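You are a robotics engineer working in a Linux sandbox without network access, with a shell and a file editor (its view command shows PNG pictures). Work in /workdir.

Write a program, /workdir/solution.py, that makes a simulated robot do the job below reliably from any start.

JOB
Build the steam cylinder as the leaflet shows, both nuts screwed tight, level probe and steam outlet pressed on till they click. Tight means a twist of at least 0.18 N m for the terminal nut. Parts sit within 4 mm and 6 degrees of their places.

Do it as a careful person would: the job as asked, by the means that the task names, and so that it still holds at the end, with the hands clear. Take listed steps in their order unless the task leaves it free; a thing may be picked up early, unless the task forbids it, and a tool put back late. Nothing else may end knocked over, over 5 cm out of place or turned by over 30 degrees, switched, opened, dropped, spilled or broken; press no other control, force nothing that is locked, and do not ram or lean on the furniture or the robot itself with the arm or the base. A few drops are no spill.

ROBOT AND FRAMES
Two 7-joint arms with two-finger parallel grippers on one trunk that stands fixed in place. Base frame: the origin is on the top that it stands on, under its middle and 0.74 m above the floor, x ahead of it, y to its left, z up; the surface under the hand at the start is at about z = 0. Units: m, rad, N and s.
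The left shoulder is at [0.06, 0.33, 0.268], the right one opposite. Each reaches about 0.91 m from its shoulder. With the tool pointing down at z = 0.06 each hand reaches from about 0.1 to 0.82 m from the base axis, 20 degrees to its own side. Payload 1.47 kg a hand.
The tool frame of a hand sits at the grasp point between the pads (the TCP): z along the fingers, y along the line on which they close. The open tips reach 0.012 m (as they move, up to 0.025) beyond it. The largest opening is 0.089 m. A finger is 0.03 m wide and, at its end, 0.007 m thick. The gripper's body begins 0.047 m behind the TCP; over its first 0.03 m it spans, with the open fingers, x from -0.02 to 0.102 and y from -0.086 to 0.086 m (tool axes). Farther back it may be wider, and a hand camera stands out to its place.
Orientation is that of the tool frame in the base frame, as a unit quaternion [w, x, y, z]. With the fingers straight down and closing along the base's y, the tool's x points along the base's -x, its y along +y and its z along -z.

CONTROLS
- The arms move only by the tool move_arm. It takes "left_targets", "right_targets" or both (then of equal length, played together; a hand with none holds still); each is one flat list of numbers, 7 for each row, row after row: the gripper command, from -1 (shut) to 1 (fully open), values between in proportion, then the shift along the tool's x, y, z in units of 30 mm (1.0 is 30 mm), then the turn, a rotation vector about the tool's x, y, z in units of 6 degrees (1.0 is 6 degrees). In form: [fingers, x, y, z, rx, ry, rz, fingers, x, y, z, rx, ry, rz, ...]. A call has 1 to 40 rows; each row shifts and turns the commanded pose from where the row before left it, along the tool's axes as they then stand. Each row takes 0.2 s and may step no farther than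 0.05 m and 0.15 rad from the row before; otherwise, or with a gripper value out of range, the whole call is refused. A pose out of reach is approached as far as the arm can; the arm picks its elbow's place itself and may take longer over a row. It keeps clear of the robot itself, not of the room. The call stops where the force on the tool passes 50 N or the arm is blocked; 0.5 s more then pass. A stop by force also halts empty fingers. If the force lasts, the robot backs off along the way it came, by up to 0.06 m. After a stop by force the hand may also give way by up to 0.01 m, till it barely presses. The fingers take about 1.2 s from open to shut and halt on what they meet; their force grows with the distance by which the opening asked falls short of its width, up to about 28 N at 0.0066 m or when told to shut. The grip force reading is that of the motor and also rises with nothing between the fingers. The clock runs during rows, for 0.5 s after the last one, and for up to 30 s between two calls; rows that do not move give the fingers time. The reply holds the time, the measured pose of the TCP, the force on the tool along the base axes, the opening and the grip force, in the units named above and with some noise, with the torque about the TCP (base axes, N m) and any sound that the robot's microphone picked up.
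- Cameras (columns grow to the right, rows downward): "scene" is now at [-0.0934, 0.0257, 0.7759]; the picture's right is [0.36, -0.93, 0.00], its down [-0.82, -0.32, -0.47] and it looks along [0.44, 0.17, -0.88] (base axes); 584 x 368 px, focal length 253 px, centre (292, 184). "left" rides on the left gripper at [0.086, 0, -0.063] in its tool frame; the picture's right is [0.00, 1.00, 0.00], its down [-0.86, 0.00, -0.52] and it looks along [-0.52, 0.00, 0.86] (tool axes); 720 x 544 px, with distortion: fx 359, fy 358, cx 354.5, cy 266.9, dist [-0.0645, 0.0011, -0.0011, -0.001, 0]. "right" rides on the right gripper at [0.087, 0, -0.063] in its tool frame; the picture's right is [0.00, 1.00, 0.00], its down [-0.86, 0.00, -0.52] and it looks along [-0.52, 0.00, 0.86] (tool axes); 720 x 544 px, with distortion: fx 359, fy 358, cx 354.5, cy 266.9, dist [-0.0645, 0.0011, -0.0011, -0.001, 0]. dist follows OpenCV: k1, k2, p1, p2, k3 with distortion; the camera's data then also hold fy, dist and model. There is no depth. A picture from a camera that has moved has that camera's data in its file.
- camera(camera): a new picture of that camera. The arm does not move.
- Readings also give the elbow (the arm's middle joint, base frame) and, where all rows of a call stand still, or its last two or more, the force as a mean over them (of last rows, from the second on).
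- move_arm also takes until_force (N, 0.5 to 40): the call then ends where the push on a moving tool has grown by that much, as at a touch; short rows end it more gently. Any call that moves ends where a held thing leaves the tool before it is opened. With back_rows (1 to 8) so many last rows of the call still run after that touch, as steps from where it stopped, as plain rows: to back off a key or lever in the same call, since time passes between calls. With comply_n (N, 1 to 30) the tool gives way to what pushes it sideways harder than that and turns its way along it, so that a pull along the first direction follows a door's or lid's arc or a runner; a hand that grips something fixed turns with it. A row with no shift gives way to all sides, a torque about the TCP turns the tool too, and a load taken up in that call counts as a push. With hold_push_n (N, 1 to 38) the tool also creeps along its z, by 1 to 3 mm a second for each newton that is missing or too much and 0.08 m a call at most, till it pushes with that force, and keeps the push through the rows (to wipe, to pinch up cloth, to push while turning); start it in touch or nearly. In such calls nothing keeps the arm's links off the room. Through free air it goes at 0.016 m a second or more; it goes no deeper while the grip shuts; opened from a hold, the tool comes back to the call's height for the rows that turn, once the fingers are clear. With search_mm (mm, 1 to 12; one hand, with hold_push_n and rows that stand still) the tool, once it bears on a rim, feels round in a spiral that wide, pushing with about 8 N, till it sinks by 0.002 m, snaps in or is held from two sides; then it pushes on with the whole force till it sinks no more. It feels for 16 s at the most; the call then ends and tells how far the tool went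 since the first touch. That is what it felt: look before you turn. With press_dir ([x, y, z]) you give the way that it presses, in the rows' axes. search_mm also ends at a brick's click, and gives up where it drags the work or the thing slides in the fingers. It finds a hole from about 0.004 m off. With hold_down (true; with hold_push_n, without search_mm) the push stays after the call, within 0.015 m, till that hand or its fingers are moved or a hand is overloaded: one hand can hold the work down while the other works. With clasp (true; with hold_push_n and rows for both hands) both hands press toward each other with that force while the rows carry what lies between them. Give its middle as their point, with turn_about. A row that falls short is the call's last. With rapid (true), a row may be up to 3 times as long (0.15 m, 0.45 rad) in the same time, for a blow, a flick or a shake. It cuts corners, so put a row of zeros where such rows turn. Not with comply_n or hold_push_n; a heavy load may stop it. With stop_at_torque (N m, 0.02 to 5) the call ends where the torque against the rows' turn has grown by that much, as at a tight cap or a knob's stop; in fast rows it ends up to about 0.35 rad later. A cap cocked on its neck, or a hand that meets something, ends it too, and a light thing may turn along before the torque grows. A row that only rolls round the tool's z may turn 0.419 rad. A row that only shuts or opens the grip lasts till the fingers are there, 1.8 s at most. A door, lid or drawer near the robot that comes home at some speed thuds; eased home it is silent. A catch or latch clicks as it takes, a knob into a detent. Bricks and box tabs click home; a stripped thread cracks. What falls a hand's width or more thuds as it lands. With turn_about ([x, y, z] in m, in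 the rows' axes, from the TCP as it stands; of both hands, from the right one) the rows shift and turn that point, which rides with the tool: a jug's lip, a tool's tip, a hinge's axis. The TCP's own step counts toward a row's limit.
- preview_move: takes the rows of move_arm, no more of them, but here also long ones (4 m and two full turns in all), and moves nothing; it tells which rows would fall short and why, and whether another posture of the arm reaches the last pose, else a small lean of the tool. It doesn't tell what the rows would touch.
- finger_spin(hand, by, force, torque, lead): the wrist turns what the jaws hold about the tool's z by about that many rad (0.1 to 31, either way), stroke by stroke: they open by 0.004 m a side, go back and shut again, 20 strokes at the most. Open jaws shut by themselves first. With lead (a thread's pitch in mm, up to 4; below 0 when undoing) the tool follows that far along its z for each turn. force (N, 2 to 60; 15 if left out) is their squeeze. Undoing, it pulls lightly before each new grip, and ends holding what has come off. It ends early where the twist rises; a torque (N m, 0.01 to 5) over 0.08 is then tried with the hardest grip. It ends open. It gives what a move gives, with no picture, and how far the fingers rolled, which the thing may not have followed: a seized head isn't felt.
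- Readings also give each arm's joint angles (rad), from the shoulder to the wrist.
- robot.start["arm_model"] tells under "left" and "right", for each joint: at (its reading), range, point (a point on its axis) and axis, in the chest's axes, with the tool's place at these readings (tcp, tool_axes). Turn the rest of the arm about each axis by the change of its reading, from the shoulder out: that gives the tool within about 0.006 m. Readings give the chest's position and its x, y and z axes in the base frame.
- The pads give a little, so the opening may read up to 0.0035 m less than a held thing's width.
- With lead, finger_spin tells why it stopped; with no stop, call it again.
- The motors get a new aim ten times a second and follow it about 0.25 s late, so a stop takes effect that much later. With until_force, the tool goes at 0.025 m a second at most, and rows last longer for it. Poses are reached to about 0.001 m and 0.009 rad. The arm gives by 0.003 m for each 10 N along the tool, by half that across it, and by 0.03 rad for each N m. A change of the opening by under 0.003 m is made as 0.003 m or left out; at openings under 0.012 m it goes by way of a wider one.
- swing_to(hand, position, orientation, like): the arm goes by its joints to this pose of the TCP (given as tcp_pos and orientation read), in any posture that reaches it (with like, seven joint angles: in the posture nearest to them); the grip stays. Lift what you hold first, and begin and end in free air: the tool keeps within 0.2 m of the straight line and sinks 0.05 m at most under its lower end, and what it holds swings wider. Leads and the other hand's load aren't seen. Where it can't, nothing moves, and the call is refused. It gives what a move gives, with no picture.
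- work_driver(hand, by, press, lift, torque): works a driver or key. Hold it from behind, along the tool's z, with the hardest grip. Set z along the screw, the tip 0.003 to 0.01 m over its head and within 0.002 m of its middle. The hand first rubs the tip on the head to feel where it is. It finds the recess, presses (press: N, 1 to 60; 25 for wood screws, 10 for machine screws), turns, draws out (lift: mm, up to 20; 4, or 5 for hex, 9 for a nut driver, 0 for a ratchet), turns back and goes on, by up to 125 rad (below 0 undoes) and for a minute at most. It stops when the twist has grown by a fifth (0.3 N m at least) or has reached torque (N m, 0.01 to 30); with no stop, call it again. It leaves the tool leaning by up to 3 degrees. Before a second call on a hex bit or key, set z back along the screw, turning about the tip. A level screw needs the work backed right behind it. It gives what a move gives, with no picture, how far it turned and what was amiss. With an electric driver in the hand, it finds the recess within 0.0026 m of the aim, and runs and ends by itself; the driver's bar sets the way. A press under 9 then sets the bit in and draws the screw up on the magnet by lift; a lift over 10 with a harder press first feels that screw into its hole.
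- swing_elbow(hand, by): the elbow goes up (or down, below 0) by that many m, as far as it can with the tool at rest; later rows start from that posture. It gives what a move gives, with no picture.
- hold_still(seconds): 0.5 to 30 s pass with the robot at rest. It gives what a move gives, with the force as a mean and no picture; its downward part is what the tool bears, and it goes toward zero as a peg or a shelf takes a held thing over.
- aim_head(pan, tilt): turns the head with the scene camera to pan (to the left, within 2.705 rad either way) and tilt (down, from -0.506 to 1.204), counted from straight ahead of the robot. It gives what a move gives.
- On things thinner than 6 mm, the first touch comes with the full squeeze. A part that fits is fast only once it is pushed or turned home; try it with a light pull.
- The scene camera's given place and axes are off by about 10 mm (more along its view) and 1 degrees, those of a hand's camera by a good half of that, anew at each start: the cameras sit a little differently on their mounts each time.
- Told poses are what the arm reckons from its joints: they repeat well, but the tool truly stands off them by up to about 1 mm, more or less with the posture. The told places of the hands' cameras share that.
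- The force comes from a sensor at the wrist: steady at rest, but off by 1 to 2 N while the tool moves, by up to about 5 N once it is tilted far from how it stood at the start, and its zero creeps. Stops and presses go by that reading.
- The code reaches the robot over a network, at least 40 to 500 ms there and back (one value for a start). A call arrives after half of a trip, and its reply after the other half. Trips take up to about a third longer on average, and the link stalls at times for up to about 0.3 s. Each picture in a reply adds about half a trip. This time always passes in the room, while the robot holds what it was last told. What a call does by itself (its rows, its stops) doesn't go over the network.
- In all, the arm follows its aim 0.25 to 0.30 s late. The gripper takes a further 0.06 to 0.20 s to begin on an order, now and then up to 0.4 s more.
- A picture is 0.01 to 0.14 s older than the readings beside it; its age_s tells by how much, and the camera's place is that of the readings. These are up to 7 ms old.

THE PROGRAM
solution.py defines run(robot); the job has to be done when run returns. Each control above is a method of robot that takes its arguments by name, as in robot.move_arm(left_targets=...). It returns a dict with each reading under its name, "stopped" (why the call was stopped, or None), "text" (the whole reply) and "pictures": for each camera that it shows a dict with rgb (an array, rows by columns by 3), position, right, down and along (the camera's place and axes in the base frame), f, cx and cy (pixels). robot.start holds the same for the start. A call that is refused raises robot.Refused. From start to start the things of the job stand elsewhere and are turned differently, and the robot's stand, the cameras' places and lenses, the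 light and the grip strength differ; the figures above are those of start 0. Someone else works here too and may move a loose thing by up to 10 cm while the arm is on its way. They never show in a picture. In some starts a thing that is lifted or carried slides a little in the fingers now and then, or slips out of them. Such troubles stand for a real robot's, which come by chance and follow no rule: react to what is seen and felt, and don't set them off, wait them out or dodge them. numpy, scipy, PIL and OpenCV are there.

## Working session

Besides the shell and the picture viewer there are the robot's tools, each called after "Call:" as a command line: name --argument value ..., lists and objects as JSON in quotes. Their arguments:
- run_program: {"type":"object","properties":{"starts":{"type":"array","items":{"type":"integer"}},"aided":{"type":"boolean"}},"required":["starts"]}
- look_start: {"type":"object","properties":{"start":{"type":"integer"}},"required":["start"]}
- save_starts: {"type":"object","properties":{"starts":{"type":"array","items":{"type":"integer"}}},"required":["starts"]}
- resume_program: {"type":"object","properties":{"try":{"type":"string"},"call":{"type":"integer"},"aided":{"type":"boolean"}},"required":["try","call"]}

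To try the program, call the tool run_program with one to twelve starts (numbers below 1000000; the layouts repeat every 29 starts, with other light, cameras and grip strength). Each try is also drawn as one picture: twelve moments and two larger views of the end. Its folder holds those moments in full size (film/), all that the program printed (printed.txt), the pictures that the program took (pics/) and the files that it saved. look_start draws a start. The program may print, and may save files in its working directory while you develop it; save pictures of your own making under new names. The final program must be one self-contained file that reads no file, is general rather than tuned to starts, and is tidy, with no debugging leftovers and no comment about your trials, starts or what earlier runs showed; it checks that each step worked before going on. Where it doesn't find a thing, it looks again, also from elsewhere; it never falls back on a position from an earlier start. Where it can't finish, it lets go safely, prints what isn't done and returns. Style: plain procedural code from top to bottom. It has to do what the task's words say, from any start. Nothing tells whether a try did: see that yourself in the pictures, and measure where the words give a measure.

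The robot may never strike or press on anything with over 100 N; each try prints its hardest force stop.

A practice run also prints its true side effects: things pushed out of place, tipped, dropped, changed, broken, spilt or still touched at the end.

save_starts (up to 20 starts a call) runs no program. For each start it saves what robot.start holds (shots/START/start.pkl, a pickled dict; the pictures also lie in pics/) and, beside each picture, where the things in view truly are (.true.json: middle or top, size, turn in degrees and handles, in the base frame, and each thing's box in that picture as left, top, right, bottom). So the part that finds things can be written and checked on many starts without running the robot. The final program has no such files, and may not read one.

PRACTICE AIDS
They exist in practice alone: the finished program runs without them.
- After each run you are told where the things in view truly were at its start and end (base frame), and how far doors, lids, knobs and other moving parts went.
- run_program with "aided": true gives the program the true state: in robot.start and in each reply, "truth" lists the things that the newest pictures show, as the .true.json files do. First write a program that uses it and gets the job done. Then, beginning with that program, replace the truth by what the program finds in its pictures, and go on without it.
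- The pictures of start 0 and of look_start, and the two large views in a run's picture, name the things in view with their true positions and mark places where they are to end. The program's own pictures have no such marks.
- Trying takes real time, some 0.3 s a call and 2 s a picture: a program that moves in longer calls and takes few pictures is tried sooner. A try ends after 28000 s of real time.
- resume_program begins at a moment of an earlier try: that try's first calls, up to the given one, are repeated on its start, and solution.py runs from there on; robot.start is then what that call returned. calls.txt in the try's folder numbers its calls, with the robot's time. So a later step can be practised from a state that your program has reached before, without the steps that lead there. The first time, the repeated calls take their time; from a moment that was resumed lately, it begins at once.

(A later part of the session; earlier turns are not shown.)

```bash
cd /workdir && cat src/g_plan.py
```

```text
# ---------------------------------------------------------------- planning grasps

def site(z, width, depth, rank=0, y=0, turned=(0, 0, 0), least=5):
    """A place for the pads, in mm. They close along its y; the tips pass it by depth, or by least when they lean. Rank 0 is best."""
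    return {"frame": shift(0, y / 1000, z / 1000) @ turn(np.radians(turned)), "width": width / 1000,
            "depth": depth / 1000, "least": min(least, depth) / 1000, "rank": rank}


ENDWAYS = (90, 0, 0)
SITES = {
    "strainer": [site(99, 12.8, 10), site(70, 30.2, 12, 2), site(44, 30.2, 12, 3), site(16, 30.2, 12, 4)],
    "electrode": [site(145, 5.7, 24, turned=(0, 0, 90)), site(145, 5.7, 24, 2)],
    "bar": [site(5, 26, 3.5, turned=(0, 0, 90))] + [site(8, 26, 5, 1, y, (0, 0, 90)) for y in (-47, 47)],
    "gasket": [site(2.5, 8.4, 2, 0, y) for y in (71.4, -71.4)],
    "lid": [site(16, 24, 8, turned=(0, 0, angle)) for angle in range(0, 360, 15)],
    "washer": [site(2.4, 24, 4.5), site(3.8, 24, 4.5, 4, least=0)],
    "nut": [site(9, 25.6, 5), site(6, 25.6, 5, 1), site(12.5, 25.6, 5, 1), site(7, 14, 7, 3, turned=ENDWAYS)],
    "probe": [site(46, 16, 8), site(18, 4.8, 6, 3, least=2), site(9, 4.8, 6, 4, least=2),
              site(28, 55.8, 6, 4, turned=ENDWAYS)],
    "outlet": [site(36, 22.8, 9), site(10, 33.6, 9, 1), site(23, 45.8, 9, 3, turned=ENDWAYS)],
}
LEANS = (0, -15, -30, 15, 25, 33, -45, -68)
MOST_SLOPE = 0.28  # of the line on which the fingers close

# The tilts in which a part is laid down to be gripped anew, the one nearest to its seat first; and where.
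STAGES = {"strainer": (0, 90), "electrode": (94,), "nut": (0, 90, 180), "probe": (90,), "outlet": (101, 0, 180)}
SPOTS = [(0.09, -0.36), (0.04, -0.36), (0.12, -0.33), (-0.125, -0.27), (-0.125, -0.2), (0.05, 0.14), (0.05, 0.22),
         (-0.125, -0.12), (0.12, -0.11), (0.05, 0.29), (-0.06, 0.28)]
RAILS = (-0.085, 0.19, 0.022)  # the gasket's holder

# Round the board: table, wall, what stands beyond its two ends, and the room under the shell's rim.
SURROUNDINGS = [box(-600, 600, -900, 900, -50, 0), box(385, 500, -900, 900, 0, 900), box(-170, 170, -900, -440, 0, 78),
                box(-170, 170, -900, -475, 0, 150), box(-200, 200, 440, 900, 0, 60), tube(81, 12, 133, hole=74)]
TRUNK = [tube(55, 0, 800), tube(65, 0, 340, x=60, y=330), tube(65, 0, 340, x=60, y=-330)]
ROOMY, TIGHT, GROUND_GAP = 0.004, 0.001, 0.0012
TRAVEL_LEVEL, OVER_STUDS = 0.26, 0.205
FAILED = []  # hand and pose of the grasps and placements that have just failed


def shape(solids, pose=np.eye(4)):
    """Solids prepared for clearance checks."""
    return {"solids": solids, "points": apply(pose, surface(solids, 0.005)), "back": inverse(pose),
            "centres": np.array([solid["centre"] for solid in solids]), "sizes": np.array([solid["size"] for solid in solids])}


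@lru_cache(maxsize=None)
def hand_shape(opening, closing_to=None):
    return shape(fingers(opening, closing_to) + HAND_BODY)


@lru_cache(maxsize=None)
def part_shape(kind):
    return shape(SOLIDS[kind])


def obstacles(*without):
    """All that the hands must keep off, but for these parts."""
    return [shape(*body) for body in bodies(*without) + [(SURROUNDINGS, SCENE["board"]), (TRUNK, np.eye(4))]]


def keeps_off(points, body, margin):
    """Whether all the points stay margin away from the body."""
    local = apply(body["back"], points)
    near = (body["centres"] + body["sizes"] + margin > local.min(axis=0)) & (body["centres"] - body["sizes"] - margin < local.max(axis=0))
    return all(distance_to(body["solids"][k], local).min() >= margin for k in np.flatnonzero(near.all(axis=1)))


def is_clear(body, pose, room, margin):
    """Whether the body stays margin away from what is beside it and GROUND_GAP above what is under it."""
    pose = shift(z=max(margin - GROUND_GAP, 0)) @ pose
    points, back = apply(pose, body["points"]), inverse(pose)
    return (all(keeps_off(points, other, margin) for other in room)
            and all(keeps_off(apply(back, other["points"]), body, margin) for other in room))


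def lean_of(tool):
    return np.degrees(np.arctan2(-tool[..., 2, 0], -tool[..., 2, 2]))


def outward_heading(hand, point):
    return heading(point[:2] - ROBOT["arms"][hand]["point"][0][:2])


def strain(hand, tool):
    """How awkward a pose is: the arm folded or stretched, the wrist rolled far, the hand leaning."""
    distance = np.linalg.norm(tool[:2, 3] - ROBOT["arms"][hand]["point"][0][:2])
    roll = wrapped(heading(tool[:3, 1]) + 90 - outward_heading(hand, tool[:3, 3]))
    return 4 * abs(distance - 0.4) + abs(roll) / 360 + abs(lean_of(tool)) / 12 + 8 * abs(tool[2, 1])


def raised(tool, points, level):
    """The tool's pose, lifted until none of the points that ride with it is below level."""
    return shift(z=max(0, level - apply(tool, points)[:, 2].min())) @ tool


def is_possible(hand, tool, points):
    """Whether the arm can take this pose, with the points that ride on it well away from the other arm's shoulder."""
    from_shoulder = apply(tool, points) - ROBOT["arms"][other_hand(hand)]["point"][0]
    return np.linalg.norm(from_shoulder[:, :2], axis=1).min() > 0.15 and posture(hand, tool) is not None


def tops(hand, tool, points):
    """The possible poses at travelling height: straight above this one, then ever farther aside."""
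    for distance, angle in [(0, 0), *product((0.06, 0.12), (180, 0, 90, -90))]:
        aside = apply(about_z(outward_heading(hand, tool[:3, 3]) + angle), [distance, 0, 0])
        top = shift(*aside) @ raised(tool, points, TRAVEL_LEVEL)
        if is_possible(hand, top, points):
            yield top


def in_reach(hand, tool, points, room):
    """Whether the arm can come down to this pose with its forearm clear of the room."""
    if (any(hand == failed[0] and is_near(tool, failed[1], 0.05, 12) for failed in FAILED)
            or not all(is_possible(hand, pose, points) for pose in (tool, raised(shift(z=0.09) @ tool, points, OVER_STUDS + 0.025)))
            or next(tops(hand, tool, points), None) is None):
        return False
    model = ROBOT["arms"][hand]
    elbow, wrist, axis = model["point"][3], model["point"][5], model["axis"][4]
    forearm = apply(arm_chain(model, posture(hand, tool))[4], np.linspace(wrist, wrist + 0.8 * axis * (axis @ (elbow - wrist)), 8))
    return all(keeps_off(forearm, other, 0.052) for other in room)


def turned_copies(kind, pose):
    """The poses in which the part looks just the same."""
    if kind not in SYMMETRY:
        pose = shift(*pose[:3, 3]) @ about_z(heading(pose[:3, 2])) @ about_y(tilt(pose))
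    return pose @ TURNS[::SYMMETRY.get(kind, 15) // 15]


def fingerprint(pose):
    return (pose.round(4) + 0).tobytes()


def pad_points(place, lean, headroom):
    """Where on the pad the site may lie so that the pad's lower corner stays off the ground: across and depth."""
    sine, cosine = np.sin(np.radians(lean)), np.cos(np.radians(lean))
    options = [(across, min(place["depth"], (headroom - GROUND_GAP - 0.0003 - 0.015 * abs(sine) + across * sine) / cosine))
               for across in np.array([0, 4, -4, 8, -8, 11, -11]) / 1000]
    options = [(across, depth) for across, depth in options if depth >= (place["least"] if lean else 0)]
    options = options[:1] + [option for option in options[1:] if abs(option[0]) == 0.008]
    return options + [(across, depth / 2) for across, depth in options if not lean]


def grasps(kind, pose):
    """All ways to take the part, best first. Each has the tool's pose and the grip: the part in the tool's frame."""
    found, tried = [], set()
    bottom = apply(pose, part_shape(kind)["points"])[:, 2].min()
    levels = sorted(levels_near(middle(kind, pose)), key=lambda level: abs(level - bottom))[:2]
    for place, copy in product(SITES[kind], turned_copies(kind, pose)):
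        frame = copy @ place["frame"]
        pitch = np.degrees(np.arctan2(-frame[2, 0], frame[2, 2]))
        facing = frame @ about_y(-pitch)
        if abs(frame[2, 1]) > MOST_SLOPE or fingerprint(facing) in tried:
            continue
        tried.add(fingerprint(facing))
        height = frame[2, 3] - abs(frame[2, 1]) * (place["width"] / 2 + 0.012)
        for lean in LEANS:
            for across, depth in {pad for level in levels for pad in pad_points(place, lean, height - level)}:
                pad = shift(across, 0, finger_reach(place["width"]) - depth)
                hold = pad @ about_y(lean - 180)
                tool, grip = facing @ inverse(hold), hold @ about_y(pitch) @ inverse(place["frame"])
                cost = place["rank"] + 150 * (place["depth"] - depth) + 150 * abs(across)
                found += [{"kind": kind, "hand": hand, "tool": tool, "grip": grip, "width": place["width"], "pad": pad,
                           "cost": cost + strain(hand, tool)} for hand in HANDS]
    return sorted(found, key=lambda grasp: grasp["cost"])


def load_points(grasp):
    """Points of the hand and of the part that it holds, in the tool's frame."""
    return np.vstack([hand_shape(grasp["width"])["points"], apply(grasp["grip"], part_shape(grasp["kind"])["points"])])


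def opening_for(grasp, margin):
    return grasp["width"] + 3 * margin + 0.002


def can_take(grasp, room, margin):
    return (is_clear(hand_shape(opening_for(grasp, margin), grasp["width"]), grasp["tool"], room, margin)
            and is_clear(hand_shape(grasp["width"] + 0.002), inverse(grasp["grip"]), [part_shape(grasp["kind"])], 0.0002)
            and in_reach(grasp["hand"], grasp["tool"], load_points(grasp), room))


def is_flimsy(grasp):
    """Whether only a corner of the pads holds a nut; that is good for turning it over on the spot, but not for carrying it."""
    return grasp["kind"] == "nut" and lean_of(grasp["tool"]) < -50


def goal_at(kind, pose, lowest_lean, highest_lean):
    return {"pose": pose, "copies": turned_copies(kind, pose), "leans": (lowest_lean, highest_lean)}


def placements(grasp, goal, room):
    """Poses of the tool that bring the part to the goal and leave the hand room to open, best first."""
    opened = hand_shape(grasp["width"] + 0.007, grasp["width"])
    tools = goal["copies"] @ inverse(grasp["grip"])
    tools = tools[(abs(tools[:, 2, 1]) < MOST_SLOPE) & (lean_of(tools) > goal["leans"][0]) & (lean_of(tools) < goal["leans"][1])]
    if is_flimsy(grasp):
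        tools = [tool for tool in tools if is_near(tool, grasp["tool"], 0.06, 95)]
    for margin, low in product((ROOMY, 0.0005), sorted(tools, key=lambda tool: strain(grasp["hand"], tool))):
        tool = raised(low, opened["points"], BOARD_TOP + GROUND_GAP + 0.0003)
        if (tool[2, 3] - low[2, 3] < (0.02 if grasp["kind"] == "washer" else 0.009) and is_clear(opened, tool, room, margin)
                and in_reach(grasp["hand"], tool, load_points(grasp), room)):
            yield tool


def transfers(kind, pose, goals, room, margins):
    """Each grasp that can bring the part from this pose to one of the goals, with that goal."""
    reached = {}
    for margin, grasp in product(margins, grasps(kind, pose)):
        key = (grasp["hand"], fingerprint(grasp["grip"]), is_flimsy(grasp) and fingerprint(grasp["tool"]))
        if key not in reached:
            reached[key] = next((goal for goal in goals if next(placements(grasp, goal, room), None) is not None), None)
        if reached[key] and (margin >= ROOMY or lean_of(grasp["tool"]) > -40) and can_take(grasp, room, margin):
            yield dict(grasp, opening=opening_for(grasp, margin)), reached[key]


def free_spots(kind, part_tilt, room):
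    """Goals on the board where the part can be laid down in this tilt."""
    headings = (0, 90) if kind == "bar" else (0,) if part_tilt % 180 == 0 else (45, 75, 100)
    for spot, angle in product([(x, y, BOARD_TOP) for x, y in SPOTS] + [RAILS] * (kind == "gasket"), headings):
        pose = resting(kind, apply(SCENE["board"], spot), spot[2], part_tilt, angle)
        if is_clear(part_shape(kind), shift(z=0.002) @ pose, room, 0.012):
            yield goal_at(kind, pose, -46, 46)


def plans(part, seat, room):
    """Grasps with their goals: the seat if that can be done at once, else a spot from which to go on."""
    kind = part["kind"]
    yield from transfers(kind, part["pose"], [seat], room, (ROOMY, TIGHT))
    known = [seat]
    for part_tilt in STAGES.get(kind, (0,)):
        onward = list(known)
        spots = (spot for spot in free_spots(kind, part_tilt, room) if np.linalg.norm((spot["pose"] - part["pose"])[:3, 3]) > 0.01
                 and any(transfers(kind, spot["pose"], onward, room, (0.006,))))
        while some := list(islice(spots, 3)):
            yield from transfers(kind, part["pose"], some, room, (ROOMY, TIGHT))
            known += some


def ways_out(kind, pose, room):
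    """The level directions in which the part is free to move, those first that lead to the most open place."""
    ways, body = [], part_shape(kind)
    apart = [other for other in room if is_clear(body, shift(z=0.003) @ pose, [other], -0.002)]
    for way in (about_z(heading(pose[:3, 2] if 45 < tilt(pose) < 135 else pose[:3, 0])) @ TURNS[::3])[:, :3, 0]:
        ends = [shift(*(way * distance)) @ pose for distance in np.arange(0.01, 0.065, 0.01)]
        free = list(takewhile(lambda end: is_clear(body, shift(z=0.003) @ end, apart, 0), ends))
        if len(free) > 1:
            ways.append((sum(can_take(grasp, room, ROOMY) for grasp in grasps(kind, free[-1])[:240:3]), way, len(free) * 0.01))
    return [way[1:] for way in ranked(ways) if way[0]]


def drags(kind, pose, room):
    """Ways to draw the part out by the shut fingertips on its top: the hand, the tool's two poses and the part's new one."""
    crown = np.r_[middle(kind, pose)[:2], apply(pose, part_shape(kind)["points"])[:, 2].max()]
    rolling = unit(np.cross(pose[:3, 2], UP)) * (45 < tilt(pose) < 135 and kind != "bar")
    crowns = [crown] + [crown + side * pose[:3, 2] for side in (-0.03, 0.03) if kind == "strainer"]
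    for (way, distance), lean, crown, side, hand in product(ways_out(kind, pose, room), (0, 15, 30, 45), crowns, (-1, 1), HANDS):
        start = hand_pose(crown + 0.005 * way, heading(way) + 90 + 90 * side, side * lean) @ shift(-0.015 * side, 0, -finger_reach(0))
        stroke = way * min(distance, 0.04)
        lag = rolling * (rolling @ stroke) / 2
        end = shift(*stroke[:2], -np.linalg.norm(lag) * np.tan(np.radians(lean))) @ start
        if all(is_clear(hand_shape(0), shift(z=-0.002) @ tool, room, TIGHT) and in_reach(hand, tool, hand_shape(0)["points"], room)
               for tool in poses_between(start, end, 0.02)):
            yield hand, start, shift(*stroke) @ start, shift(*(stroke - lag)) @ pose
```

```bash
cd /workdir && cat src/h_move.py src/i_handle.py
```

```text
# ---------------------------------------------------------------- getting about

PARKING = {"left": hand_pose((0.3, 0.55, 0.33), 180), "right": hand_pose((0.3, -0.52, 0.33), 180)}
HELD = {}  # the grasp by which a hand holds a part


def riding(hand):
    """Points of the hand and of what it holds, in the tool's frame."""
    return load_points(HELD[hand]) if hand in HELD else hand_shape(0.018)["points"]


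def has_hold(hand, grasp):
    return abs(reading(hand, "gripper_width") - grasp["width"]) < 0.0035


def check_hold(hand):
    if hand in HELD and not has_hold(hand, HELD[hand]):
        raise Trouble("the %s has slipped" % HELD[hand]["kind"])


def creep(hand, goal, force=8, step=0.005):
    """Moves slowly and stops at a touch. True if the way was free."""
    stopped = move(hand, goal, step, until_force=force)["stopped"]
    check_hold(hand)
    return not stopped


def glide(hand, goal, force=8):
    """Moves slowly along a way that should be free."""
    if not creep(hand, goal, force):
        raise Trouble("the %s hand met something on its way" % hand)


def whole_room():
    """The obstacles for brisk moves. They include the room over the cylinder, where a part may just have been set."""
    return obstacles() + [shape([tube(62, 133, 1000 * OVER_STUDS)], SCENE["shell"])]


def is_free(hand, pose, room, margin):
    """Whether the hand, with its load or at any opening, stays margin away from the room and twice that above it."""
    pose = shift(z=-2 * margin) @ pose
    if hand not in HELD:
        return is_clear(hand_shape(FULL_OPENING, 0), pose, room, margin)
    return (is_clear(hand_shape(HELD[hand]["width"]), pose, room, margin)
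            and is_clear(part_shape(HELD[hand]["kind"]), pose @ HELD[hand]["grip"], room, margin))


def hover_over(hand, tool):
    """The lowest pose straight above this one from which the way up is free."""
    room, hover = whole_room(), raised(tool, riding(hand), TRAVEL_LEVEL)
    for height in np.arange(0, hover[2, 3] - tool[2, 3], 0.015)[::-1]:
        if not is_free(hand, shift(z=height) @ tool, room, 0.012):
            break
        hover = shift(z=height) @ tool
    return hover


def is_at(hand, goal):
    return is_near(AIM[hand], goal, 0.0005, 0.1)


def go_straight(hand, goal):
    """Moves briskly to goal if the straight way is free and in reach. True if the hand is there."""
    if not is_at(hand, goal):
        room = whole_room()
        if not (all(is_free(hand, pose, room, 0.006) for pose in poses_between(AIM[hand], goal, 0.02)[1:-1]) and reachable(hand, goal)):
            return False
        move(hand, goal)
        check_hold(hand)
    return True


def keeps_posture(hand, goal):
    """Whether all joints turn smoothly on the straight way to goal."""
    joints = [reading(hand, "joint angles")] + [posture(hand, pose) for pose in poses_between(AIM[hand], goal, 0.03)]
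    return all(angles is not None for angles in joints) and abs(np.diff(joints, axis=0)).max() < 0.5


def travel(hand, goal):
    """Swings to goal; where that is refused, by way of a pose halfway there. True if the hand is there."""
    half = shift(*(goal - AIM[hand])[:3, 3] / 2)
    stops = [raised(pose, riding(hand), TRAVEL_LEVEL) for pose in (inverse(half) @ goal, half @ AIM[hand])]
    arrived = swing(hand, goal) or any(swing(hand, stop) and swing(hand, goal) for stop in stops)
    check_hold(hand)
    return arrived


def rise(hand):
    """Rises slowly while things are near; a part that catches on its way up gets a second pull."""
    hover = hover_over(hand, AIM[hand])
    if not (is_at(hand, hover) or creep(hand, hover, 15)):
        glide(hand, hover, 15)


def lift_clear(hand):
    """Rises until the hand and its load are above everything on the board."""
    rise(hand)
    if not any(go_straight(hand, top) for top in tops(hand, AIM[hand], riding(hand))):
        raise Trouble("the %s hand cannot rise" % hand)


def park(hand):
    if not is_at(hand, PARKING[hand]):
        lift_clear(hand)
        if not travel(hand, PARKING[hand]):
            raise Trouble("the %s hand cannot get out of the way" % hand)


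def approach(hand, goal, opening):
    """Brings the hand to goal from above, with this opening. False if the arm cannot get there."""
    park(other_hand(hand))
    rise(hand)
    hover = hover_over(hand, goal)
    if not (np.linalg.norm((AIM[hand] - goal)[:2, 3]) < 0.09 and keeps_posture(hand, hover) and go_straight(hand, hover)):
        lift_clear(hand)
        if not any(travel(hand, top) and go_straight(hand, hover) for top in islice(tops(hand, goal, riding(hand)), 3)):
            return False
    if opening != OPENING[hand]:
        jaws(hand, opening)
    if not is_at(hand, goal):
        if not reachable(hand, goal):
            return False
        glide(hand, goal)
    return True


# ---------------------------------------------------------------- looking round

CAMERA = (0.086, 0, -0.063)  # in the tool's frame
OVERVIEW_LINES = {"left": (0.26, 0.12), "right": (-0.22, -0.04)}
OVERVIEWS = ((0.36, 0, -20), (0.28, 180, -10), (0.4, 90, -10))  # x, yaw and lean of the hand, one for each round
SEARCH_ORDER = ("electrode", "strainer", "lid", "gasket", "bar", "outlet", "probe", "washer", "nut")


def views_from(hand, tools):
    return [look(hand) for tool in tools if approach(hand, tool, FULL_OPENING)]


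def overview(hand, x, yaw, lean):
    return views_from(hand, [hand_pose((x, y, 0.31), yaw, lean) for y in OVERVIEW_LINES[hand]])


def views_round_shell(hand):
    place = SCENE["shell"][:2, 3]
    return views_from(hand, [hand_pose((*place, 0.28), outward_heading(hand, place) + roll) for roll in (45, 135, 225, 315)])


def get_bearings():
    """Finds the shell, the board and the leaflet, and measures how both cameras sit. Gives the views of the board."""
    BUILT[:] = [dict(solid) for solid in SOLIDS["shell"]]
    for viewpoint in OVERVIEWS:
        views = []
        for hand in HANDS:
            far_views = overview(hand, *viewpoint)
            MOUNT[hand] = np.eye(4)
            if not views:
                _, SCENE["shell"] = find_shell(far_views)
            round_views = views_round_shell(hand)
            if len(round_views) < 3 or calibrate(hand, round_views, far_views) < SURE:
                break
            views += far_views
        else:
            find_leaflet(views)
            return views
    raise Trouble("the cylinder shell was not found")


def close_views(point, without=None):
    """Two views of the point from near by and from different sides, as far as the arms allow."""
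    room, views = obstacles(without), []
    options = [(hand, hand_pose(point, yaw, lean) @ shift(z=-distance), distance)
               for hand, yaw, lean, distance in product(HANDS, range(0, 360, 45), (0, -20), (0.12, 0.2, 0.28))]
    for hand, tool, _ in sorted(options, key=lambda option: strain(*option[:2]) + 15 * option[2]):
        if views and (hand != views[0]["hand"] or tool[:3, 1] @ views[0]["tool"][:3, 1] > 0.2
                      or np.linalg.norm(apply(tool - views[0]["tool"], CAMERA)[:2]) < 0.08):
            continue
        hidden = any(hidden_by(solid, apply(inverse(pose), [point + 0.006 * UP]), apply(inverse(pose) @ tool, CAMERA))[0]
                     for solids, pose in bodies(without) for solid in solids)
        opened = hand_shape(FULL_OPENING)
        if not hidden and is_clear(opened, shift(z=-0.02) @ tool, room, 0.012) and in_reach(hand, tool, opened["points"], room):
            views += views_from(hand, [tool])
            if len(views) == 2:
                break
    return views


def inspect(part):
    """Looks closely at a part and notes how it lies. False if it is not there."""
    point = middle(part["kind"], part["pose"])
    score, pose = identify(close_views(point, part), part["kind"], point, 0.014, part)
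    if score > PLAUSIBLE:
        gap = support_gap(part["kind"], pose)
        part["pose"] = shift(z=-gap * (abs(gap) < 0.003)) @ pose
    return score > PLAUSIBLE


def is_new(part):
    """Whether the part lies neither where a known one does nor on the seat of its twin."""
    known = [middle(other["kind"], other["pose"]) for other in LOOSE]
    known += [apply(SCENE["shell"], np.array(step[1:4]) / 1000) for step in STEPS if step[0] == part["kind"] and step[2]]
    return all(np.linalg.norm((place - middle(part["kind"], part["pose"]))[:2]) > 0.014 for place in known)


def note_parts(views, kind, count, urgent):
    """Notes up to count parts of this kind; it looks closely at those that are doubtful or urgent."""
    for score, pose in leads(views, kind, count):
        part = {"kind": kind, "pose": pose}
        if is_new(part) and ((score > SURE and not urgent) or inspect(part)) and is_new(part):
            LOOSE.append(part)
            count -= 1
            if not count:
                break


def take_stock(kinds, views=None):
    """Finds where these parts lie, looking again from elsewhere, and into the shell, for any that is missing."""
    LOOSE.clear()
    for attempt, viewpoint in enumerate(OVERVIEWS):
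        if attempt or not views:
            views = [view for hand in HANDS for view in overview(hand, *viewpoint)]
        if attempt:
            views += views_round_shell(HANDS[attempt % 2])
        for kind in SEARCH_ORDER:
            if missing := kinds.count(kind) - sum(part["kind"] == kind for part in LOOSE):
                note_parts(views, kind, missing, kind == kinds[0])
        if len(LOOSE) == len(kinds):
            break


def review_cylinder(views, others):
    """Measures anew where the cylinder stands."""
    _, SCENE["shell"] = refine(views, BUILT, SCENE["shell"], (1, 1, 0.5, 0.01, 0.01, 0.5), others, SCENE["shell"])


def review_pins(views, others):
    """Measures anew how the pins in the cylinder lean."""
    for pin in BUILT:
        if pin["name"] in PINS and not pin.get("held"):
            rest = [solid for solid in BUILT if solid is not pin]
            score, pose = follow(views, [pin], SCENE["shell"], 0.006, (1, 1, 0.01, 0.01, 0.01, 0.01), others + [(rest, SCENE["shell"])])
            if score > PLAUSIBLE:
                pin["centre"] = apply(inverse(SCENE["shell"]) @ pose, pin["centre"])


# ---------------------------------------------------------------- handling a part

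def come_down_on(part, grasp):
    """Brings the open fingers round the part, after a last look. False if the arm cannot get there."""
    hand, kind = grasp["hand"], part["kind"]
    if not approach(hand, shift(z=0.045) @ grasp["tool"], grasp["opening"]) or not reachable(hand, grasp["tool"]):
        FAILED.append((hand, grasp["tool"]))
        return False
    score, pose = follow([look(hand)], SOLIDS[kind], part["pose"], 0.005, (1.5, 1.5, 0.01, 0.01, 0.01, 0.01), bodies(part))
    if score < 0.6 * PLAUSIBLE:
        raise Trouble("the %s is no longer where it was" % kind)
    grasp["tool"] = pose @ inverse(part["pose"]) @ grasp["tool"]
    creep(hand, shift(z=-0.0007) @ grasp["tool"], 4, 0.004)
    if AIM[hand][2, 3] > grasp["tool"][2, 3] + 0.003:
        FAILED.append((hand, grasp["tool"]))
        raise Trouble("the fingers met something on their way to the %s" % kind)
    return True


def pick(part, grasp):
    """Takes the part. False if the arm cannot get there."""
    hand = grasp["hand"]
    if not come_down_on(part, grasp):
        return False
    jaws(hand, 0)
    if not has_hold(hand, grasp):
        jaws(hand, grasp["opening"])
        FAILED.append((hand, grasp["tool"]))
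        raise Trouble("the fingers missed the %s" % part["kind"])
    across, _, along = apply(inverse(tool_pose(hand)), grasp["tool"][:3, 3])
    HELD[hand] = dict(grasp, planned=grasp["grip"], grip=shift(across, 0, along) @ grasp["grip"])
    LOOSE[:] = [other for other in LOOSE if other is not part]
    return True


def pick_by_plan(part, options):
    """Takes the part by the first of these plans that works out. Gives the hand and the goal."""
    return next(((grasp["hand"], goal) for grasp, goal in islice(options, 15) if pick(part, grasp)), (None, None))


def measure_grip(view, grasp):
    """How the part sits in the fingers; it may have slid down. An electrode, seen edge on, does not show that."""
    if grasp["kind"] == "electrode":
        return grasp["grip"]
    solids, others = SOLIDS[grasp["kind"]], bodies()
    pad = view["tool"] @ grasp["pad"]
    level_pad = pad @ about_y(lean_of(pad))
    fits = []
    for slide in np.arange(0, 0.016, 0.003):
        _, pose = scan([view], solids, shift(z=-slide) @ view["tool"] @ grasp["planned"], 0.0015, others, level_pad[:3, 1:3].T)
        score, pose = refine([view], solids, pose, (0.002, 0.4, 1, 0.3, 0.002, 1.5), others, level_pad)
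        fits.append((score - 4 * slide, pose))
    score, pose = best(fits)
    return inverse(view["tool"]) @ pose if score > PLAUSIBLE else grasp["planned"]


def present(hand, goal, height):
    """Brings the held part this high above the goal. Gives the view from there and the tool's pose at the goal."""
    grasp = HELD[hand]
    for tool in islice(placements(dict(grasp, grip=grasp["planned"]), goal, obstacles()), 8):
        if approach(hand, shift(z=height) @ tool, 0) and reachable(hand, tool):
            view = look(hand)
            grasp["grip"] = measure_grip(view, grasp)
            return view, tool @ grasp["planned"] @ inverse(grasp["grip"])
        FAILED.append((hand, tool))
    raise Trouble("the %s cannot be brought to its place in this grip" % grasp["kind"])


def release(hand):
    jaws(hand, HELD.pop(hand)["width"] + 0.007)
    rise(hand)


def lay_down(hand, spot):
    """Lays the held part on the board. Gives it as a loose part."""
    _, tool = present(hand, spot, 0.03)
    glide(hand, shift(z=0.015) @ tool)
    fingers_free = raised(shift(z=-0.002) @ tool, hand_shape(HELD[hand]["width"])["points"], BOARD_TOP + GROUND_GAP)
    creep(hand, fingers_free, 3, 0.002)
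    part = {"kind": HELD[hand]["kind"], "pose": spot["pose"]}
    LOOSE.insert(0, part)
    release(hand)
    return part


def make_room(part, seat):
    """Looks closely at a part that is in the way of gripping this one, and lays it aside. True if the way is then free."""
    for other in sorted(LOOSE, key=lambda other: np.linalg.norm(middle(**other) - middle(**part)))[1:3]:
        if any(plans(part, seat, obstacles(part, other))) and inspect(other):
            kind, room = other["kind"], obstacles(other)
            spots = [spot for part_tilt in STAGES.get(kind, (0,)) for spot in free_spots(kind, part_tilt, room)
                     if np.linalg.norm(middle(kind, spot["pose"]) - middle(**part)) > 0.14]
            hand, spot = pick_by_plan(other, transfers(kind, other["pose"], spots, room, (ROOMY, TIGHT)))
            if hand:
                lay_down(hand, spot)
                break
    return any(plans(part, seat, obstacles(part)))


def draw_out(part):
    """Draws a part that cannot be gripped where it lies into the open, with a light press on its top. True if it did."""
    kind = part["kind"]
    if kind in ("gasket", "lid", "electrode") or (kind == "strainer" and tilt(part["pose"]) < 45):
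        return False
    for hand, start, end, pose in islice(drags(kind, part["pose"], obstacles(part)), 4):
        if approach(hand, shift(z=0.02) @ start, 0) and reachable(hand, start) and reachable(hand, end):
            if not creep(hand, shift(z=-0.008) @ start, 2, 0.002):
                down = (AIM[hand][:3, :3].T @ -UP).tolist()
                move(hand, shift(*(end - start)[:3, 3]) @ AIM[hand], 0.004, hold_push_n=3, press_dir=down)
                part["pose"] = pose
            move(hand, shift(z=0.02) @ AIM[hand], 0.005)
            return True
    return False


def let_go():
    """Puts back whatever is still between the fingers, and lifts the hands clear."""
    for hand, grasp in list(HELD.items()):
        with suppress(Trouble):
            grasp["width"] = jaws(hand, 0)
            if grasp["width"] > 0.002 and approach(hand, shift(z=0.06) @ grasp["tool"], 0):
                creep(hand, shift(z=-0.002) @ grasp["tool"], 4, 0.003)
        release(hand)
    for hand in HANDS:
        lift_clear(hand)
```

```bash
cd /workdir && cat src/j_build.py; cat loader.py; cat build.py
```

```text
# ---------------------------------------------------------------- the steps of the leaflet

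MOST_SETBACKS = 8  # in one step


def place_of(step):
    """The part's pose in the cylinder's frame."""
    return shift(*np.array(step[1:4]) / 1000) @ about_z(step[4])


def seat_of(step):
    """The goal at which the part is let go."""
    lean = 36 if step[0] in ("electrode", "probe", "outlet") else 8
    return goal_at(step[0], SCENE["shell"] @ shift(z=LET_GO.get(step[0], 0)) @ place_of(step), -lean, lean)


def gates(step):
    """Where the part's bottom has to be when it meets each of its guides, in the base frame."""
    reach = 0.06 if step[0] in ("bar", "lid") else 0.01
    for name in GUIDES[step[0]]:
        guides = [solid for solid in BUILT if solid["name"] == name
                  and np.linalg.norm((solid["centre"] - place_of(step)[:3, 3])[:2]) < reach]
        yield apply(SCENE["shell"], [*np.mean([solid["centre"][:2] for solid in guides], axis=0), top_of(guides[0])])


def sink(hand, gate, level):
    """Lowers the tool from a gate's level to this one, feeling for the way in where the part catches. True if it gets in."""
    def gets_below(height):
        creep(hand, shift(z=min(0, level - 0.002 - AIM[hand][2, 3])) @ AIM[hand], 7, 0.003)
        return tool_pose(hand)[2, 3] < height

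    start, inside = AIM[hand], max(gate - 0.0075, level + 0.003)
    if HELD[hand]["kind"] != "electrode":
        if gets_below(level + 0.0025):
            return True
        move(hand, AIM[hand], hold_push_n=8, search_mm=4, press_dir=(AIM[hand][:3, :3].T @ -UP).tolist())
        return gets_below(inside)
    # An electrode would turn in the fingers if it were dragged, so it is lifted between tries.
    for x, y in ((0, 0.002), (0, -0.002), (0.002, 0), (-0.002, 0), (0, 0)):
        if gets_below(inside):
            return True
        move(hand, shift(z=start[2, 3] - AIM[hand][2, 3]) @ AIM[hand], 0.005)
        move(hand, shift(x, y) @ start)
    return False


def thread_in(hand, gate_tools, seated_tool):
    """Lowers the held part past each of its guides in turn. True if it reaches its seat."""
    creep(hand, shift(z=0.005) @ gate_tools[0], 4)
    settle(hand, gate_tools[0], HELD[hand]["grip"][:3, 3])
    for above, below in zip(gate_tools, gate_tools[1:]):
        if not (sink(hand, above[2, 3], below[2, 3] + 0.006) and creep(hand, shift(*(below - above)[:2, 3]) @ AIM[hand], 10)):
            return False
    return sink(hand, gate_tools[-1][2, 3], seated_tool[2, 3])


def insert(hand, step):
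    """Lowers the held part into its seat and lets it go."""
    for _ in range(3):
        seat, before = seat_of(step), SCENE["shell"]
        view, tool = present(hand, seat, next(gates(step))[2] - seat["pose"][2, 3] + HOVER.get(step[0], 0.022))
        grip = HELD[hand]["grip"]
        review_cylinder([view], [(SOLIDS[step[0]], view["tool"] @ grip)])
        tool = SCENE["shell"] @ inverse(before) @ tool
        if thread_in(hand, [shift(*(gate - (tool @ grip)[:3, 3])) @ tool for gate in gates(step)], tool):
            release(hand)
            return
        glide(hand, shift(z=view["tool"][2, 3] - AIM[hand][2, 3]) @ AIM[hand], 15)
    raise Trouble("the %s does not go into its place" % step[0])


def find_seated(step):
    """Looks for the step's part in its place, home or not. Gives its pose, or None."""
    kind, home = step[0], SCENE["shell"] @ place_of(step)
    views, others = close_views(np.r_[home[:2, 3], 0.19]), bodies()
    if not views:
        return None
    fits = [follow(views, SOLIDS[kind], shift(z=height) @ home, 0.005, (1.5, 1.5, 1.5, 2, 2, 2), others)
            for height in np.arange(0, LET_GO.get(kind, 0) + 0.002, 0.003)]
    score, pose = best(by_colour(views, kind, fit, others) for fit in fits)
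    others = [(SOLIDS[kind], pose)] if score > SURE else []
    review_cylinder(views, others)
    review_pins(views, others)
    return pose if score > SURE else None


def is_home(step, pose):
    """Whether no point of the part stands much above its place."""
    points = part_shape(step[0])["points"]
    return pose is not None and (apply(pose, points) - apply(place_of(step), points))[:, 2].max() < 0.0045


def note_built(step, pose):
    """Adds the part to the cylinder. Its pins stand where they were measured, until the lid holds them."""
    for pin in BUILT:
        if step[0] == "lid" and pin["name"] in PINS:
            pin.update(centre=np.r_[np.round(pin["centre"][:2] / 0.05) * 0.05, pin["centre"][2]], held=True)
    for solid in SOLIDS[step[0]]:
        built = dict(placed(solid, place_of(step)), edges=solid["round"])
        if solid["name"] in PINS:
            built["centre"][:2] = apply(inverse(SCENE["shell"]) @ pose, solid["centre"])[:2]
        BUILT.append(built)


def tighten(pose):
    """Runs the nut down its stud until it takes the torque."""
    nut, room = {"kind": "nut", "pose": shift(*pose[:3, 3])}, obstacles()
    grip_point = pose[:3, 3] + (finger_reach(NUT_WIDTH) + 0.001) * UP
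    options = [(hand, hand_pose(grip_point, outward_heading(hand, pose[:3, 3]) + roll - 180)) for hand in HANDS for roll in (75, 105)]
    for hand, tool in sorted(options, key=lambda option: strain(*option)):
        grasp = {"hand": hand, "tool": tool, "opening": NUT_WIDTH + 0.014}
        if in_reach(hand, tool, riding(hand), room) and come_down_on(nut, grasp):
            break
    else:
        FAILED.clear()
        raise Trouble("no hand can turn the nut")
    start, turned = AIM[hand], 0
    for _ in range(5):
        reply = call("finger_spin", hand=hand, by=15, force=15, torque=TIGHT_TORQUE, lead=1000 * PITCH)
        AIM[hand], OPENING[hand] = tool_pose(hand), reading(hand, "gripper_width")
        turned += reply["fingers rolled"]
        if reply["stopped"]:
            break
        move(hand, shift(z=-min(turned * PITCH / (2 * np.pi), LET_GO["nut"])) @ start)
    jaws(hand, grasp["opening"])
    lift_clear(hand)
    if "torque" not in (reply["stopped"] or ""):
        raise Trouble("the nut did not get tight")


def press_home(kind, pose):
    """Presses on the part's top with the shut fingers until it clicks."""
    room, top = obstacles(), apply(pose, UP * max(map(top_of, SOLIDS[kind])))
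    options = [(hand, hand_pose(top + finger_reach(0) * UP, yaw)) for hand in HANDS for yaw in range(0, 360, 45)]
    for hand, tool in sorted(options, key=lambda option: strain(*option)):
        if in_reach(hand, tool, riding(hand), room) and approach(hand, shift(z=0.03) @ tool, 0):
            break
    else:
        raise Trouble("no hand can press the %s" % kind)
    glide(hand, shift(z=0.008) @ tool)
    settle(hand, tool)
    free, force = np.array(reading(hand, "wrist_force")), np.zeros(3)
    creep(hand, shift(z=-0.04) @ AIM[hand], 4, 0.002)
    for _ in range(40):
        stopped = move(hand, shift(*(0.00015 * force[:2]), -0.0025) @ AIM[hand], stop_at_torque=5)["stopped"]
        force = reading(hand, "wrist_force") - free
        if CLICKS or stopped or force[2] > 46:
            break
    move(hand, shift(z=0.02) @ tool_pose(hand), 0.005)
    lift_clear(hand)
    if not CLICKS:
        raise Trouble("the %s did not click" % kind)


def in_cylinder(part):
    return np.linalg.norm((part["pose"] - SCENE["shell"])[:2, 3]) < 0.08


def bring_to_seat(step):
    """Takes a part of the step's kind to its seat, laying it down on the way where it needs another grip."""
    kind = step[0]
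    part = min((part for part in LOOSE if part["kind"] == kind), key=lambda part: (not in_cylinder(part), tilt(part["pose"])), default=None)
    for _ in range(6):
        if part is None or not (in_cylinder(part) or inspect(part)):
            raise Trouble("the %s was not found" % kind)
        seat = seat_of(step)
        hand, goal = pick_by_plan(part, plans(part, seat, obstacles(part)))
        if goal is seat:
            insert(hand, step)
            return
        if hand:
            part = lay_down(hand, goal)
        elif not (make_room(part, seat) or draw_out(part)):
            break
    FAILED.clear()
    raise Trouble("no way was found to grip the %s" % kind)


def do_step(index, after_trouble):
    """Does one step of the leaflet. After trouble, it first finds out how things now stand."""
    step, kind, pose = STEPS[index], STEPS[index][0], None
    if after_trouble:
        let_go()
        pose = find_seated(step)
        take_stock([later[0] for later in STEPS[index + (pose is not None):]])
        if pose is not None and kind not in ("nut", "probe", "outlet") and not is_home(step, pose):
            LOOSE.append({"kind": kind, "pose": pose})
            pose = None
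    if pose is None:
        CLICKS.clear()
        bring_to_seat(step)
        pose = find_seated(step)
    if pose is not None and kind == "nut":
        tighten(pose)
        pose = find_seated(step)
    if pose is not None and kind in ("probe", "outlet") and not (CLICKS and is_home(step, pose)):
        CLICKS.clear()
        press_home(kind, pose)
        pose = find_seated(step)
    if not is_home(step, pose):
        raise Trouble("the %s does not sit in its place" % kind)
    note_built(step, pose)
    FAILED.clear()


def run(robot):
    connect(robot)
    done, setbacks, views = 0, 0, None
    while done < len(STEPS) and setbacks < MOST_SETBACKS:
        try:
            if views is None:
                views = get_bearings()
                take_stock([step[0] for step in STEPS], views)
            do_step(done, setbacks > 0)
            done, setbacks = done + 1, 0
        except Trouble as trouble:
            setbacks += 1
            print("Setback:", trouble)
    with suppress(Trouble):
        let_go()
    for hand in HANDS:
        with suppress(Trouble):
            park(hand)
    print("Not done: " + ", ".join(step[0] for step in STEPS[done:]) if STEPS[done:] else "The steam cylinder is built.")
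import glob
SAVE=True
for f in sorted(glob.glob('/workdir/src/*.py'))+['/workdir/devk.py']: exec(compile(open(f).read(),f,'exec'))
import glob,re
s='\n\n\n'.join(open(f).read().strip('\n') for f in sorted(glob.glob('/workdir/src/*.py')))+'\n'
open('/workdir/final.py','w').write(s)
```

```bash
cd /workdir && cat cov.py; cat devk.py; cat devinj.py; cat t64.py | head -40; cat /tmp/allmock.out
```

```text
# planner coverage helpers on the true layouts
from off import *
from tab import load
from collections import Counter
st=pickle.load(open('/workdir/shots/0/start.pkl','rb')); ROBOT.update(now=dict(st)); ROBOT['arms']={h:arm_model(st['arm_model'][h]) for h in HANDS}
src=open('/workdir/t8h.py').read(); exec(src[src.index('NAMES='):src.index('def setup')])
TH={}
def setup(lay,upto):
    th=TH.get(lay) or TH.setdefault(lay,load(lay)); sh=th['cylinder shell'][0]['centre']
    SCENE['shell']=SCENE['board']=shift(*sh[:2]); lf=th.get('cylinder leaflet'); SCENE['leaflet']=shift(sh[0]+.188,lf[0]['centre'][1] if lf else sh[1]+.22,.005)@about_y(30); BUILT[:]=[dict(s) for s in SOLIDS['shell']]; FAILED.clear()
    LOOSE[:]=[{'kind':k,'pose':true_pose(k,t)} for k,n in NAMES.items() for t in th.get(n,[])]
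    for i,step in enumerate(STEPS):
        part=min((p for p in LOOSE if p['kind']==step[0]),key=lambda p:tilt(p['pose']),default=None)
        if i==upto: return part
        LOOSE[:]=[p for p in LOOSE if p is not part]; note_built(step,SCENE['shell']@place_of(step))
def why(g,margin,room):
    h,tool=g['hand'],g['tool']
    if not is_clear(hand_shape(g["width"] + 0.002), inverse(g["grip"]), [part_shape(g["kind"])], 0.0002): return 'self'
    hs=hand_shape(opening_for(g, margin), g["width"])
    for i,o in enumerate(room):
        if not is_clear(hs,tool,[o],margin): return {0:'shell',1:'board',2:'leaflet',len(room)-1:'trunk',len(room)-2:'surr'}.get(i,'part')
    pts=load_points(g)
    if posture(h,tool) is None: return 'post'
    if not is_possible(h,tool,pts): return 'other'
    if not is_possible(h, raised(shift(z=0.09) @ tool, pts, OVER_STUDS + 0.025),pts): return "high"
    if not in_reach(h,tool,pts,room): return 'reach'
    return 'OK'
def explain(part):
    room=obstacles(part); c={}
    for g in grasps(part['kind'],part['pose']):
        c.setdefault((round(g['width']*1000),round(lean_of(g['tool']))),Counter())[g['hand'][0]+':'+why(g,TIGHT,room)]+=1
    for k in sorted(c): print('  ',k,dict(c[k]))
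def plan(i,part): return next(plans(part,seat_of(STEPS[i]),obstacles(part)),None)
def show(p): return p and '%s y%.0f l%.0f w%.1f open%.0f pad%s -> %s t%.0f'%(p[0]['hand'],heading(p[0]['tool'][:3,1])-90,lean_of(p[0]['tool']),p[0]['width']*1000,p[0]['opening']*1000,mm(p[0]['pad']),mm(p[1]['pose']),tilt(p[1]['pose']))
def jitter(part,rng,s=.001,a=2):
    c=middle(part['kind'],part['pose']); part['pose']=shift(*rng.normal(0,s,2))@shift(*c)@about_z(rng.normal(0,a))@shift(*-c)@part['pose']
# dev logging wrapped round the solution's functions
import pickle, builtins, time, traceback
def log(*a): builtins.print(*a,file=open('log.txt','a'))
def r1(v,k=1000): return np.round(np.array(v)*k,1).tolist()
def now(): return '%6.1f %4.0f #%d'%(ROBOT['now']['time_s'],time.process_time(),NCALL[0])
PRESS=[]; NCALL=[0]; TRUTH={}; NPIC=[0]
HH={'strainer':108,'electrode':160,'bar':10,'gasket':5,'lid':24,'washer':5,'nut':14,'probe':56,'outlet':46}
def compare(kind,pose):
    c=apply(pose,[0,0,HH[kind]/2000]); ts=[t for t in TRUTH.get('last',[]) if kind in t['name']]
    o='%s %s t%.1f h%.0f'%(kind,r1(c),tilt(pose),heading(pose[:3,2] if 20<tilt(pose)<160 else pose[:3,0]))
    if not ts: return o
    t=min(ts,key=lambda t:np.linalg.norm(c-t['centre']))
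    return o+' ERR %s true t%d y%d'%(r1(c-t['centre']),t['tilt'],t['yaw'])
def wrap(name,after=None,before=None):
    f=globals()[name]
    def g(*a,**k):
        if before: before(*a,**k)
        r=f(*a,**k)
        if after: after(r,*a,**k)
        return r
    globals()[name]=g
def a_call(r,control,**k):
    NCALL[0]+=1
    if r.get('truth') and r.get('pictures'): TRUTH['last']=r['truth']
    h=k.get('hand') or k.get('camera') or ('left' if 'left_targets' in k else 'right')
    t=[l for l in r['text'].split('\n') if l.strip() and not l.startswith(('left_','right_','chest','head','time_s','left joints','right joints'))]
    t=' | '.join(t).replace('the force on the tool changed by as much as was asked; the commanded pose now lies on the row\'s line, as far along as the tool got','TOUCH')
    if control=='camera': builtins.print(now(),'camera',h,file=open('calls.log','a')); return
    line=(now(),control[:5],h[0],{a:b for a,b in k.items() if a in('until_force','hold_push_n','search_mm')} or '','p',r1(r[h+'_tcp_pos']),'y%.0f l%.0f'%(heading(tool_pose(h)[:3,1])-90,lean_of(tool_pose(h))),'q',np.round(np.degrees(r[h+'_joint angles'])).astype(int).tolist(),'F',r[h+'_wrist_force'],'w',r[h+'_gripper_width'],t[:300])
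    builtins.print(*line,file=open('calls.log','a'))
    if 'stop_at_torque' in k: PRESS[:]=PRESS[-1:]+[r[h+'_wrist_force']]; t+=' before %s'%PRESS[0]; line+=(PRESS[0],)
    if 'left the tool' in t and PICKT[1]: log(now(),'  DROP',PICKT[1]['kind'],'%.1f s after pick at'%(r['time_s']-PICKT[0]),r1(PICKT[1]['tool'][:3,3]),'now',r1(r[h+'_tcp_pos']),control,'thud' in t); return
    if 'hold_push_n' in k or 'heard' in t or control=='finger_spin' or (r['stopped'] and 'TOUCH' not in t): log('   ',*line)
wrap('call',a_call)
def a_look(v,hand):
    v['n']=NPIC[0]=NPIC[0]+1
    if SAVE: pickle.dump(dict(pic=v['lens'],hand=hand,tool=v['tool'],w=v['opening'],truth=TRUTH.get('last'),state=(MOUNT,WHITE,SCENE,BUILT,LOOSE,HELD)),open('v%03d.pkl'%v['n'],'wb'))
wrap('look',a_look)
def vs(views): return 'v'+','.join(str(v['n']) for v in views)
wrap('calibrate',lambda r,h,a,b:log(now(),'cal',h,'%.2f'%r,r1(SCENE['shell'][:3,3]),'%.1f'%heading(SCENE['shell'][:3,0]),r1(MOUNT[h][:3,3])))
wrap('take_stock',lambda r,k,v=None:log(now(),'stock',len(LOOSE),'of',len(k),' '.join('%s%s t%.0f'%(p['kind'][0],np.round(middle(p['kind'],p['pose'])[:2]*1000).astype(int).tolist(),tilt(p['pose'])) for p in LOOSE)))
LEAD=[0]
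leads0=leads
def leads(v,k,c):
    for i,(s,p) in enumerate(leads0(v,k,c)):
        if s<SURE or i>=c: log(now(),'  lead',i,vs(v),'%.2f'%s,compare(k,p))
        yield s,p
wrap('identify',lambda r,v,k,*a:len(a)<3 or log(now(),'  identify',vs(v),'%.2f'%r[0],compare(k,r[1]) if r[1] is not None else None))
def kind_of(solids): return next((k for k in HH if SOLIDS[k] is solids),None)
INSEAT=[0]
wrap('find_seated',lambda r,s:(INSEAT.__setitem__(0,0),log(now(),'  seated',SEAT[-1][0] if SEAT else None,'%.2f'%max([0]+[x[1] for x in SEAT]),None if r is None else 'dz %.1f '%((r-place_of(s))[2,3]*1000)+compare(s[0],r))),lambda s:(INSEAT.__setitem__(0,1),SEAT.clear()))
SEAT=[]
wrap('by_colour',lambda r,v,*a:INSEAT[0] and SEAT.append((vs(v),r[0])))
wrap('follow',lambda r,v,s,p,*a:kind_of(s) and not INSEAT[0] and log(now(),'  follow',vs(v),'%.2f'%r[0],'d',r1(middle(kind_of(s),r[1])-middle(kind_of(s),p)),compare(kind_of(s),r[1])))
wrap('come_down_on',lambda r,p,g:r or log(now(),'  UNREACHABLE'),lambda p,g:log(now(),'  grasp',g['hand'],'y%.0f l%.0f'%(heading(g['tool'][:3,1])-90,lean_of(g['tool'])),r1(g['tool'][:3,3]),'w',g.get('width'),'open %.4f'%g['opening'],'pad',r1(g['pad'][:3,3]) if 'pad' in g else ''))
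BEST=[]
wrap('refine',lambda r,*a:BEST.append(round(r[0],2)))
def a_grip(r,v,g):
    d=inverse(g['pad'])@r@inverse(g['planned'])@g['pad']
    log(now(),'  grip',vs([v]),max(BEST+[0]),'d',r1(d[:3,3]),r1(turn_vector(d),57.3),'w',v['opening'],compare(g['kind'],v['tool']@r),'PRIOR',compare(g['kind'],v['tool']@g['grip']).split('ERR')[-1].split('true')[0])
wrap('measure_grip',a_grip,lambda *a:BEST.clear())
wrap('review_cylinder',lambda r,v,o:log(now(),'  review',vs(v),r1(SCENE['shell'][:3,3]),'%.1f'%heading(SCENE['shell'][:3,0]),' '.join(s['name'][0]+str(r1(s['centre'][:2])) for s in BUILT if s['name'] in PINS and not s.get('held')),[t['centre'] for t in TRUTH.get('last',[]) if 'shell' in t['name']]))
wrap('sink',lambda r,h,g,l:log(now(),'  sink',r,'dz %.1f'%((tool_pose(h)[2,3]-l)*1000),'F',reading(h,'wrist_force')))
wrap('lay_down',None,lambda h,s:log(now(),'  lay down at',r1(s['pose'][:3,3]),'t%.0f'%tilt(s['pose'])))
def b_step(i,again):
    step=STEPS[i]
    pickle.dump((MOUNT,WHITE,SCENE,BUILT,LOOSE,AIM,OPENING),open('state%02d.pkl'%STEPS.index(step),'wb')); log(now(),'STEP',STEPS.index(step),step[0])
wrap('do_step',None,b_step)
def reachable(hand, goal):
    t=ROBOT["robot"].preview_move(**rows_to(hand, goal, 0.04))["text"]
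    if "every row is in reach" not in t: log(now(),'  PREVIEW',hand,r1(goal[:3,3]),'y%.0f l%.0f'%(heading(goal[:3,1])-90,lean_of(goal)),t[:300].replace('\n',' '))
    return "every row is in reach" in t
wrap('swing',lambda r,h,g:r or log(now(),'  NOSWING',h,r1(g[:3,3]),'y%.0f l%.0f'%(heading(g[:3,1])-90,lean_of(g))))
PICKT=[0,None]
wrap('pick',lambda r,p,g:PICKT.__setitem__(slice(0,2),[ROBOT['now']['time_s'],g]))
def print(*a): log(now(),'PRINT',*a); builtins.print(*a)
run0=run
def run(robot):
    try: run0(robot)
    except Exception: log(traceback.format_exc()); builtins.print('CRASH')
# practice only: drops one kind of part again and again near the shell
RNG=np.random.default_rng()
INJ={'left':0}
present0=present
def present(hand,goal,height):
    g=HELD[hand]
    if INJ['left'] and goal['leans'][1]!=46:
        INJ['left']-=1; INJ['tries']=0
        tool=next(placements(dict(g,grip=g['planned']),goal,obstacles())); top=next(tops(hand,tool,riding(hand))); park(other_hand(hand)); lift_clear(hand)
        if RNG.random()<.5:
            d=(AIM[hand]-top)[:2,3]; d=unit(d)*min(np.linalg.norm(d),RNG.uniform(0,.11)); travel(hand,shift(*d)@top@about_z(RNG.uniform(-1,1)*np.linalg.norm(d)*400))
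        else:
            travel(hand,top); move(hand,shift(z=RNG.uniform(0,1)*(tool[2,3]+height-top[2,3]))@top)
        log(now(),'  INJECT',g['kind'],r1(middle(g['kind'],AIM[hand]@g['grip'])-SCENE['shell'][:3,3]))
        jaws(hand,g['width']+.006); jaws(hand,0); raise Trouble('injected')
    return present0(hand,goal,height)
def run(robot):
    connect(robot)
    take_stock([s[0] for s in STEPS],get_bearings()); target=RNG.choice(TARGETS); log('TARGET',target)
    for i,step in enumerate(STEPS):
        INJ.update(left=4*(step[0]==target),tries=0); k=0
        while INJ['tries']<3:
            INJ['tries']+=1
            try: do_step(i,k>0); log(now(),'RESULT',step[0],'ok',k); break
            except Trouble as t: log(now(),'PRINT',t); k+=1
            except Exception: log(traceback.format_exc()); return
        else:
            log(now(),'RESULT',step[0],'FAILED',[(t['centre'],t['tilt'],t['yaw']) for t in TRUTH['last'] if step[0] in t['name']]); return
        if step[0]==target: return
TARGETS=['strainer','bar','gasket','gasket']
import glob,re,ast
for f in sorted(glob.glob('runs/0*/log.txt')):
    L=open(f).read().split('\n'); sh=None
    for i,l in enumerate(L):
        m=re.search(r' cal \w+ \S+ (\[.*?\])',l)
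        if m: sh=ast.literal_eval(m[1])
        m=re.search(r'DROP (\w+) (\S+) s after pick at (\[.*?\]) now (\[.*?\])',l); inj=re.search(r'INJECT (\w+).*?(\[.*?\])',l)
        if not (m or inj) or not sh: continue
        k=(m or inj)[1]; at=[a-b for a,b in zip(ast.literal_eval(m[4]),sh)] if m else ast.literal_eval(inj[2])
        res='?'
        for l2 in L[i+1:i+40]:
            q=re.search(r'seated v\S+ \S+ dz (\S+)',l2)
            if q: res='seat dz'+q[1]; break
            q=re.search(r'identify v\S+ (\S+) %s (\[.*?\]) t(\S+)'%k,l2)
            if q and float(q[1])>.25: p=ast.literal_eval(q[2]); res='%d,%d,%d t%d'%(p[0]-sh[0],p[1]-sh[1],p[2],float(q[3])); break
            if 'PRINT' in l2 and 'not found' in l2: res='LOST'; break
        print(f.split('/')[1].replace('_start','.'),'N' if m else 'i',k,'%d,%d,%d'%tuple(at),'>',res)
```

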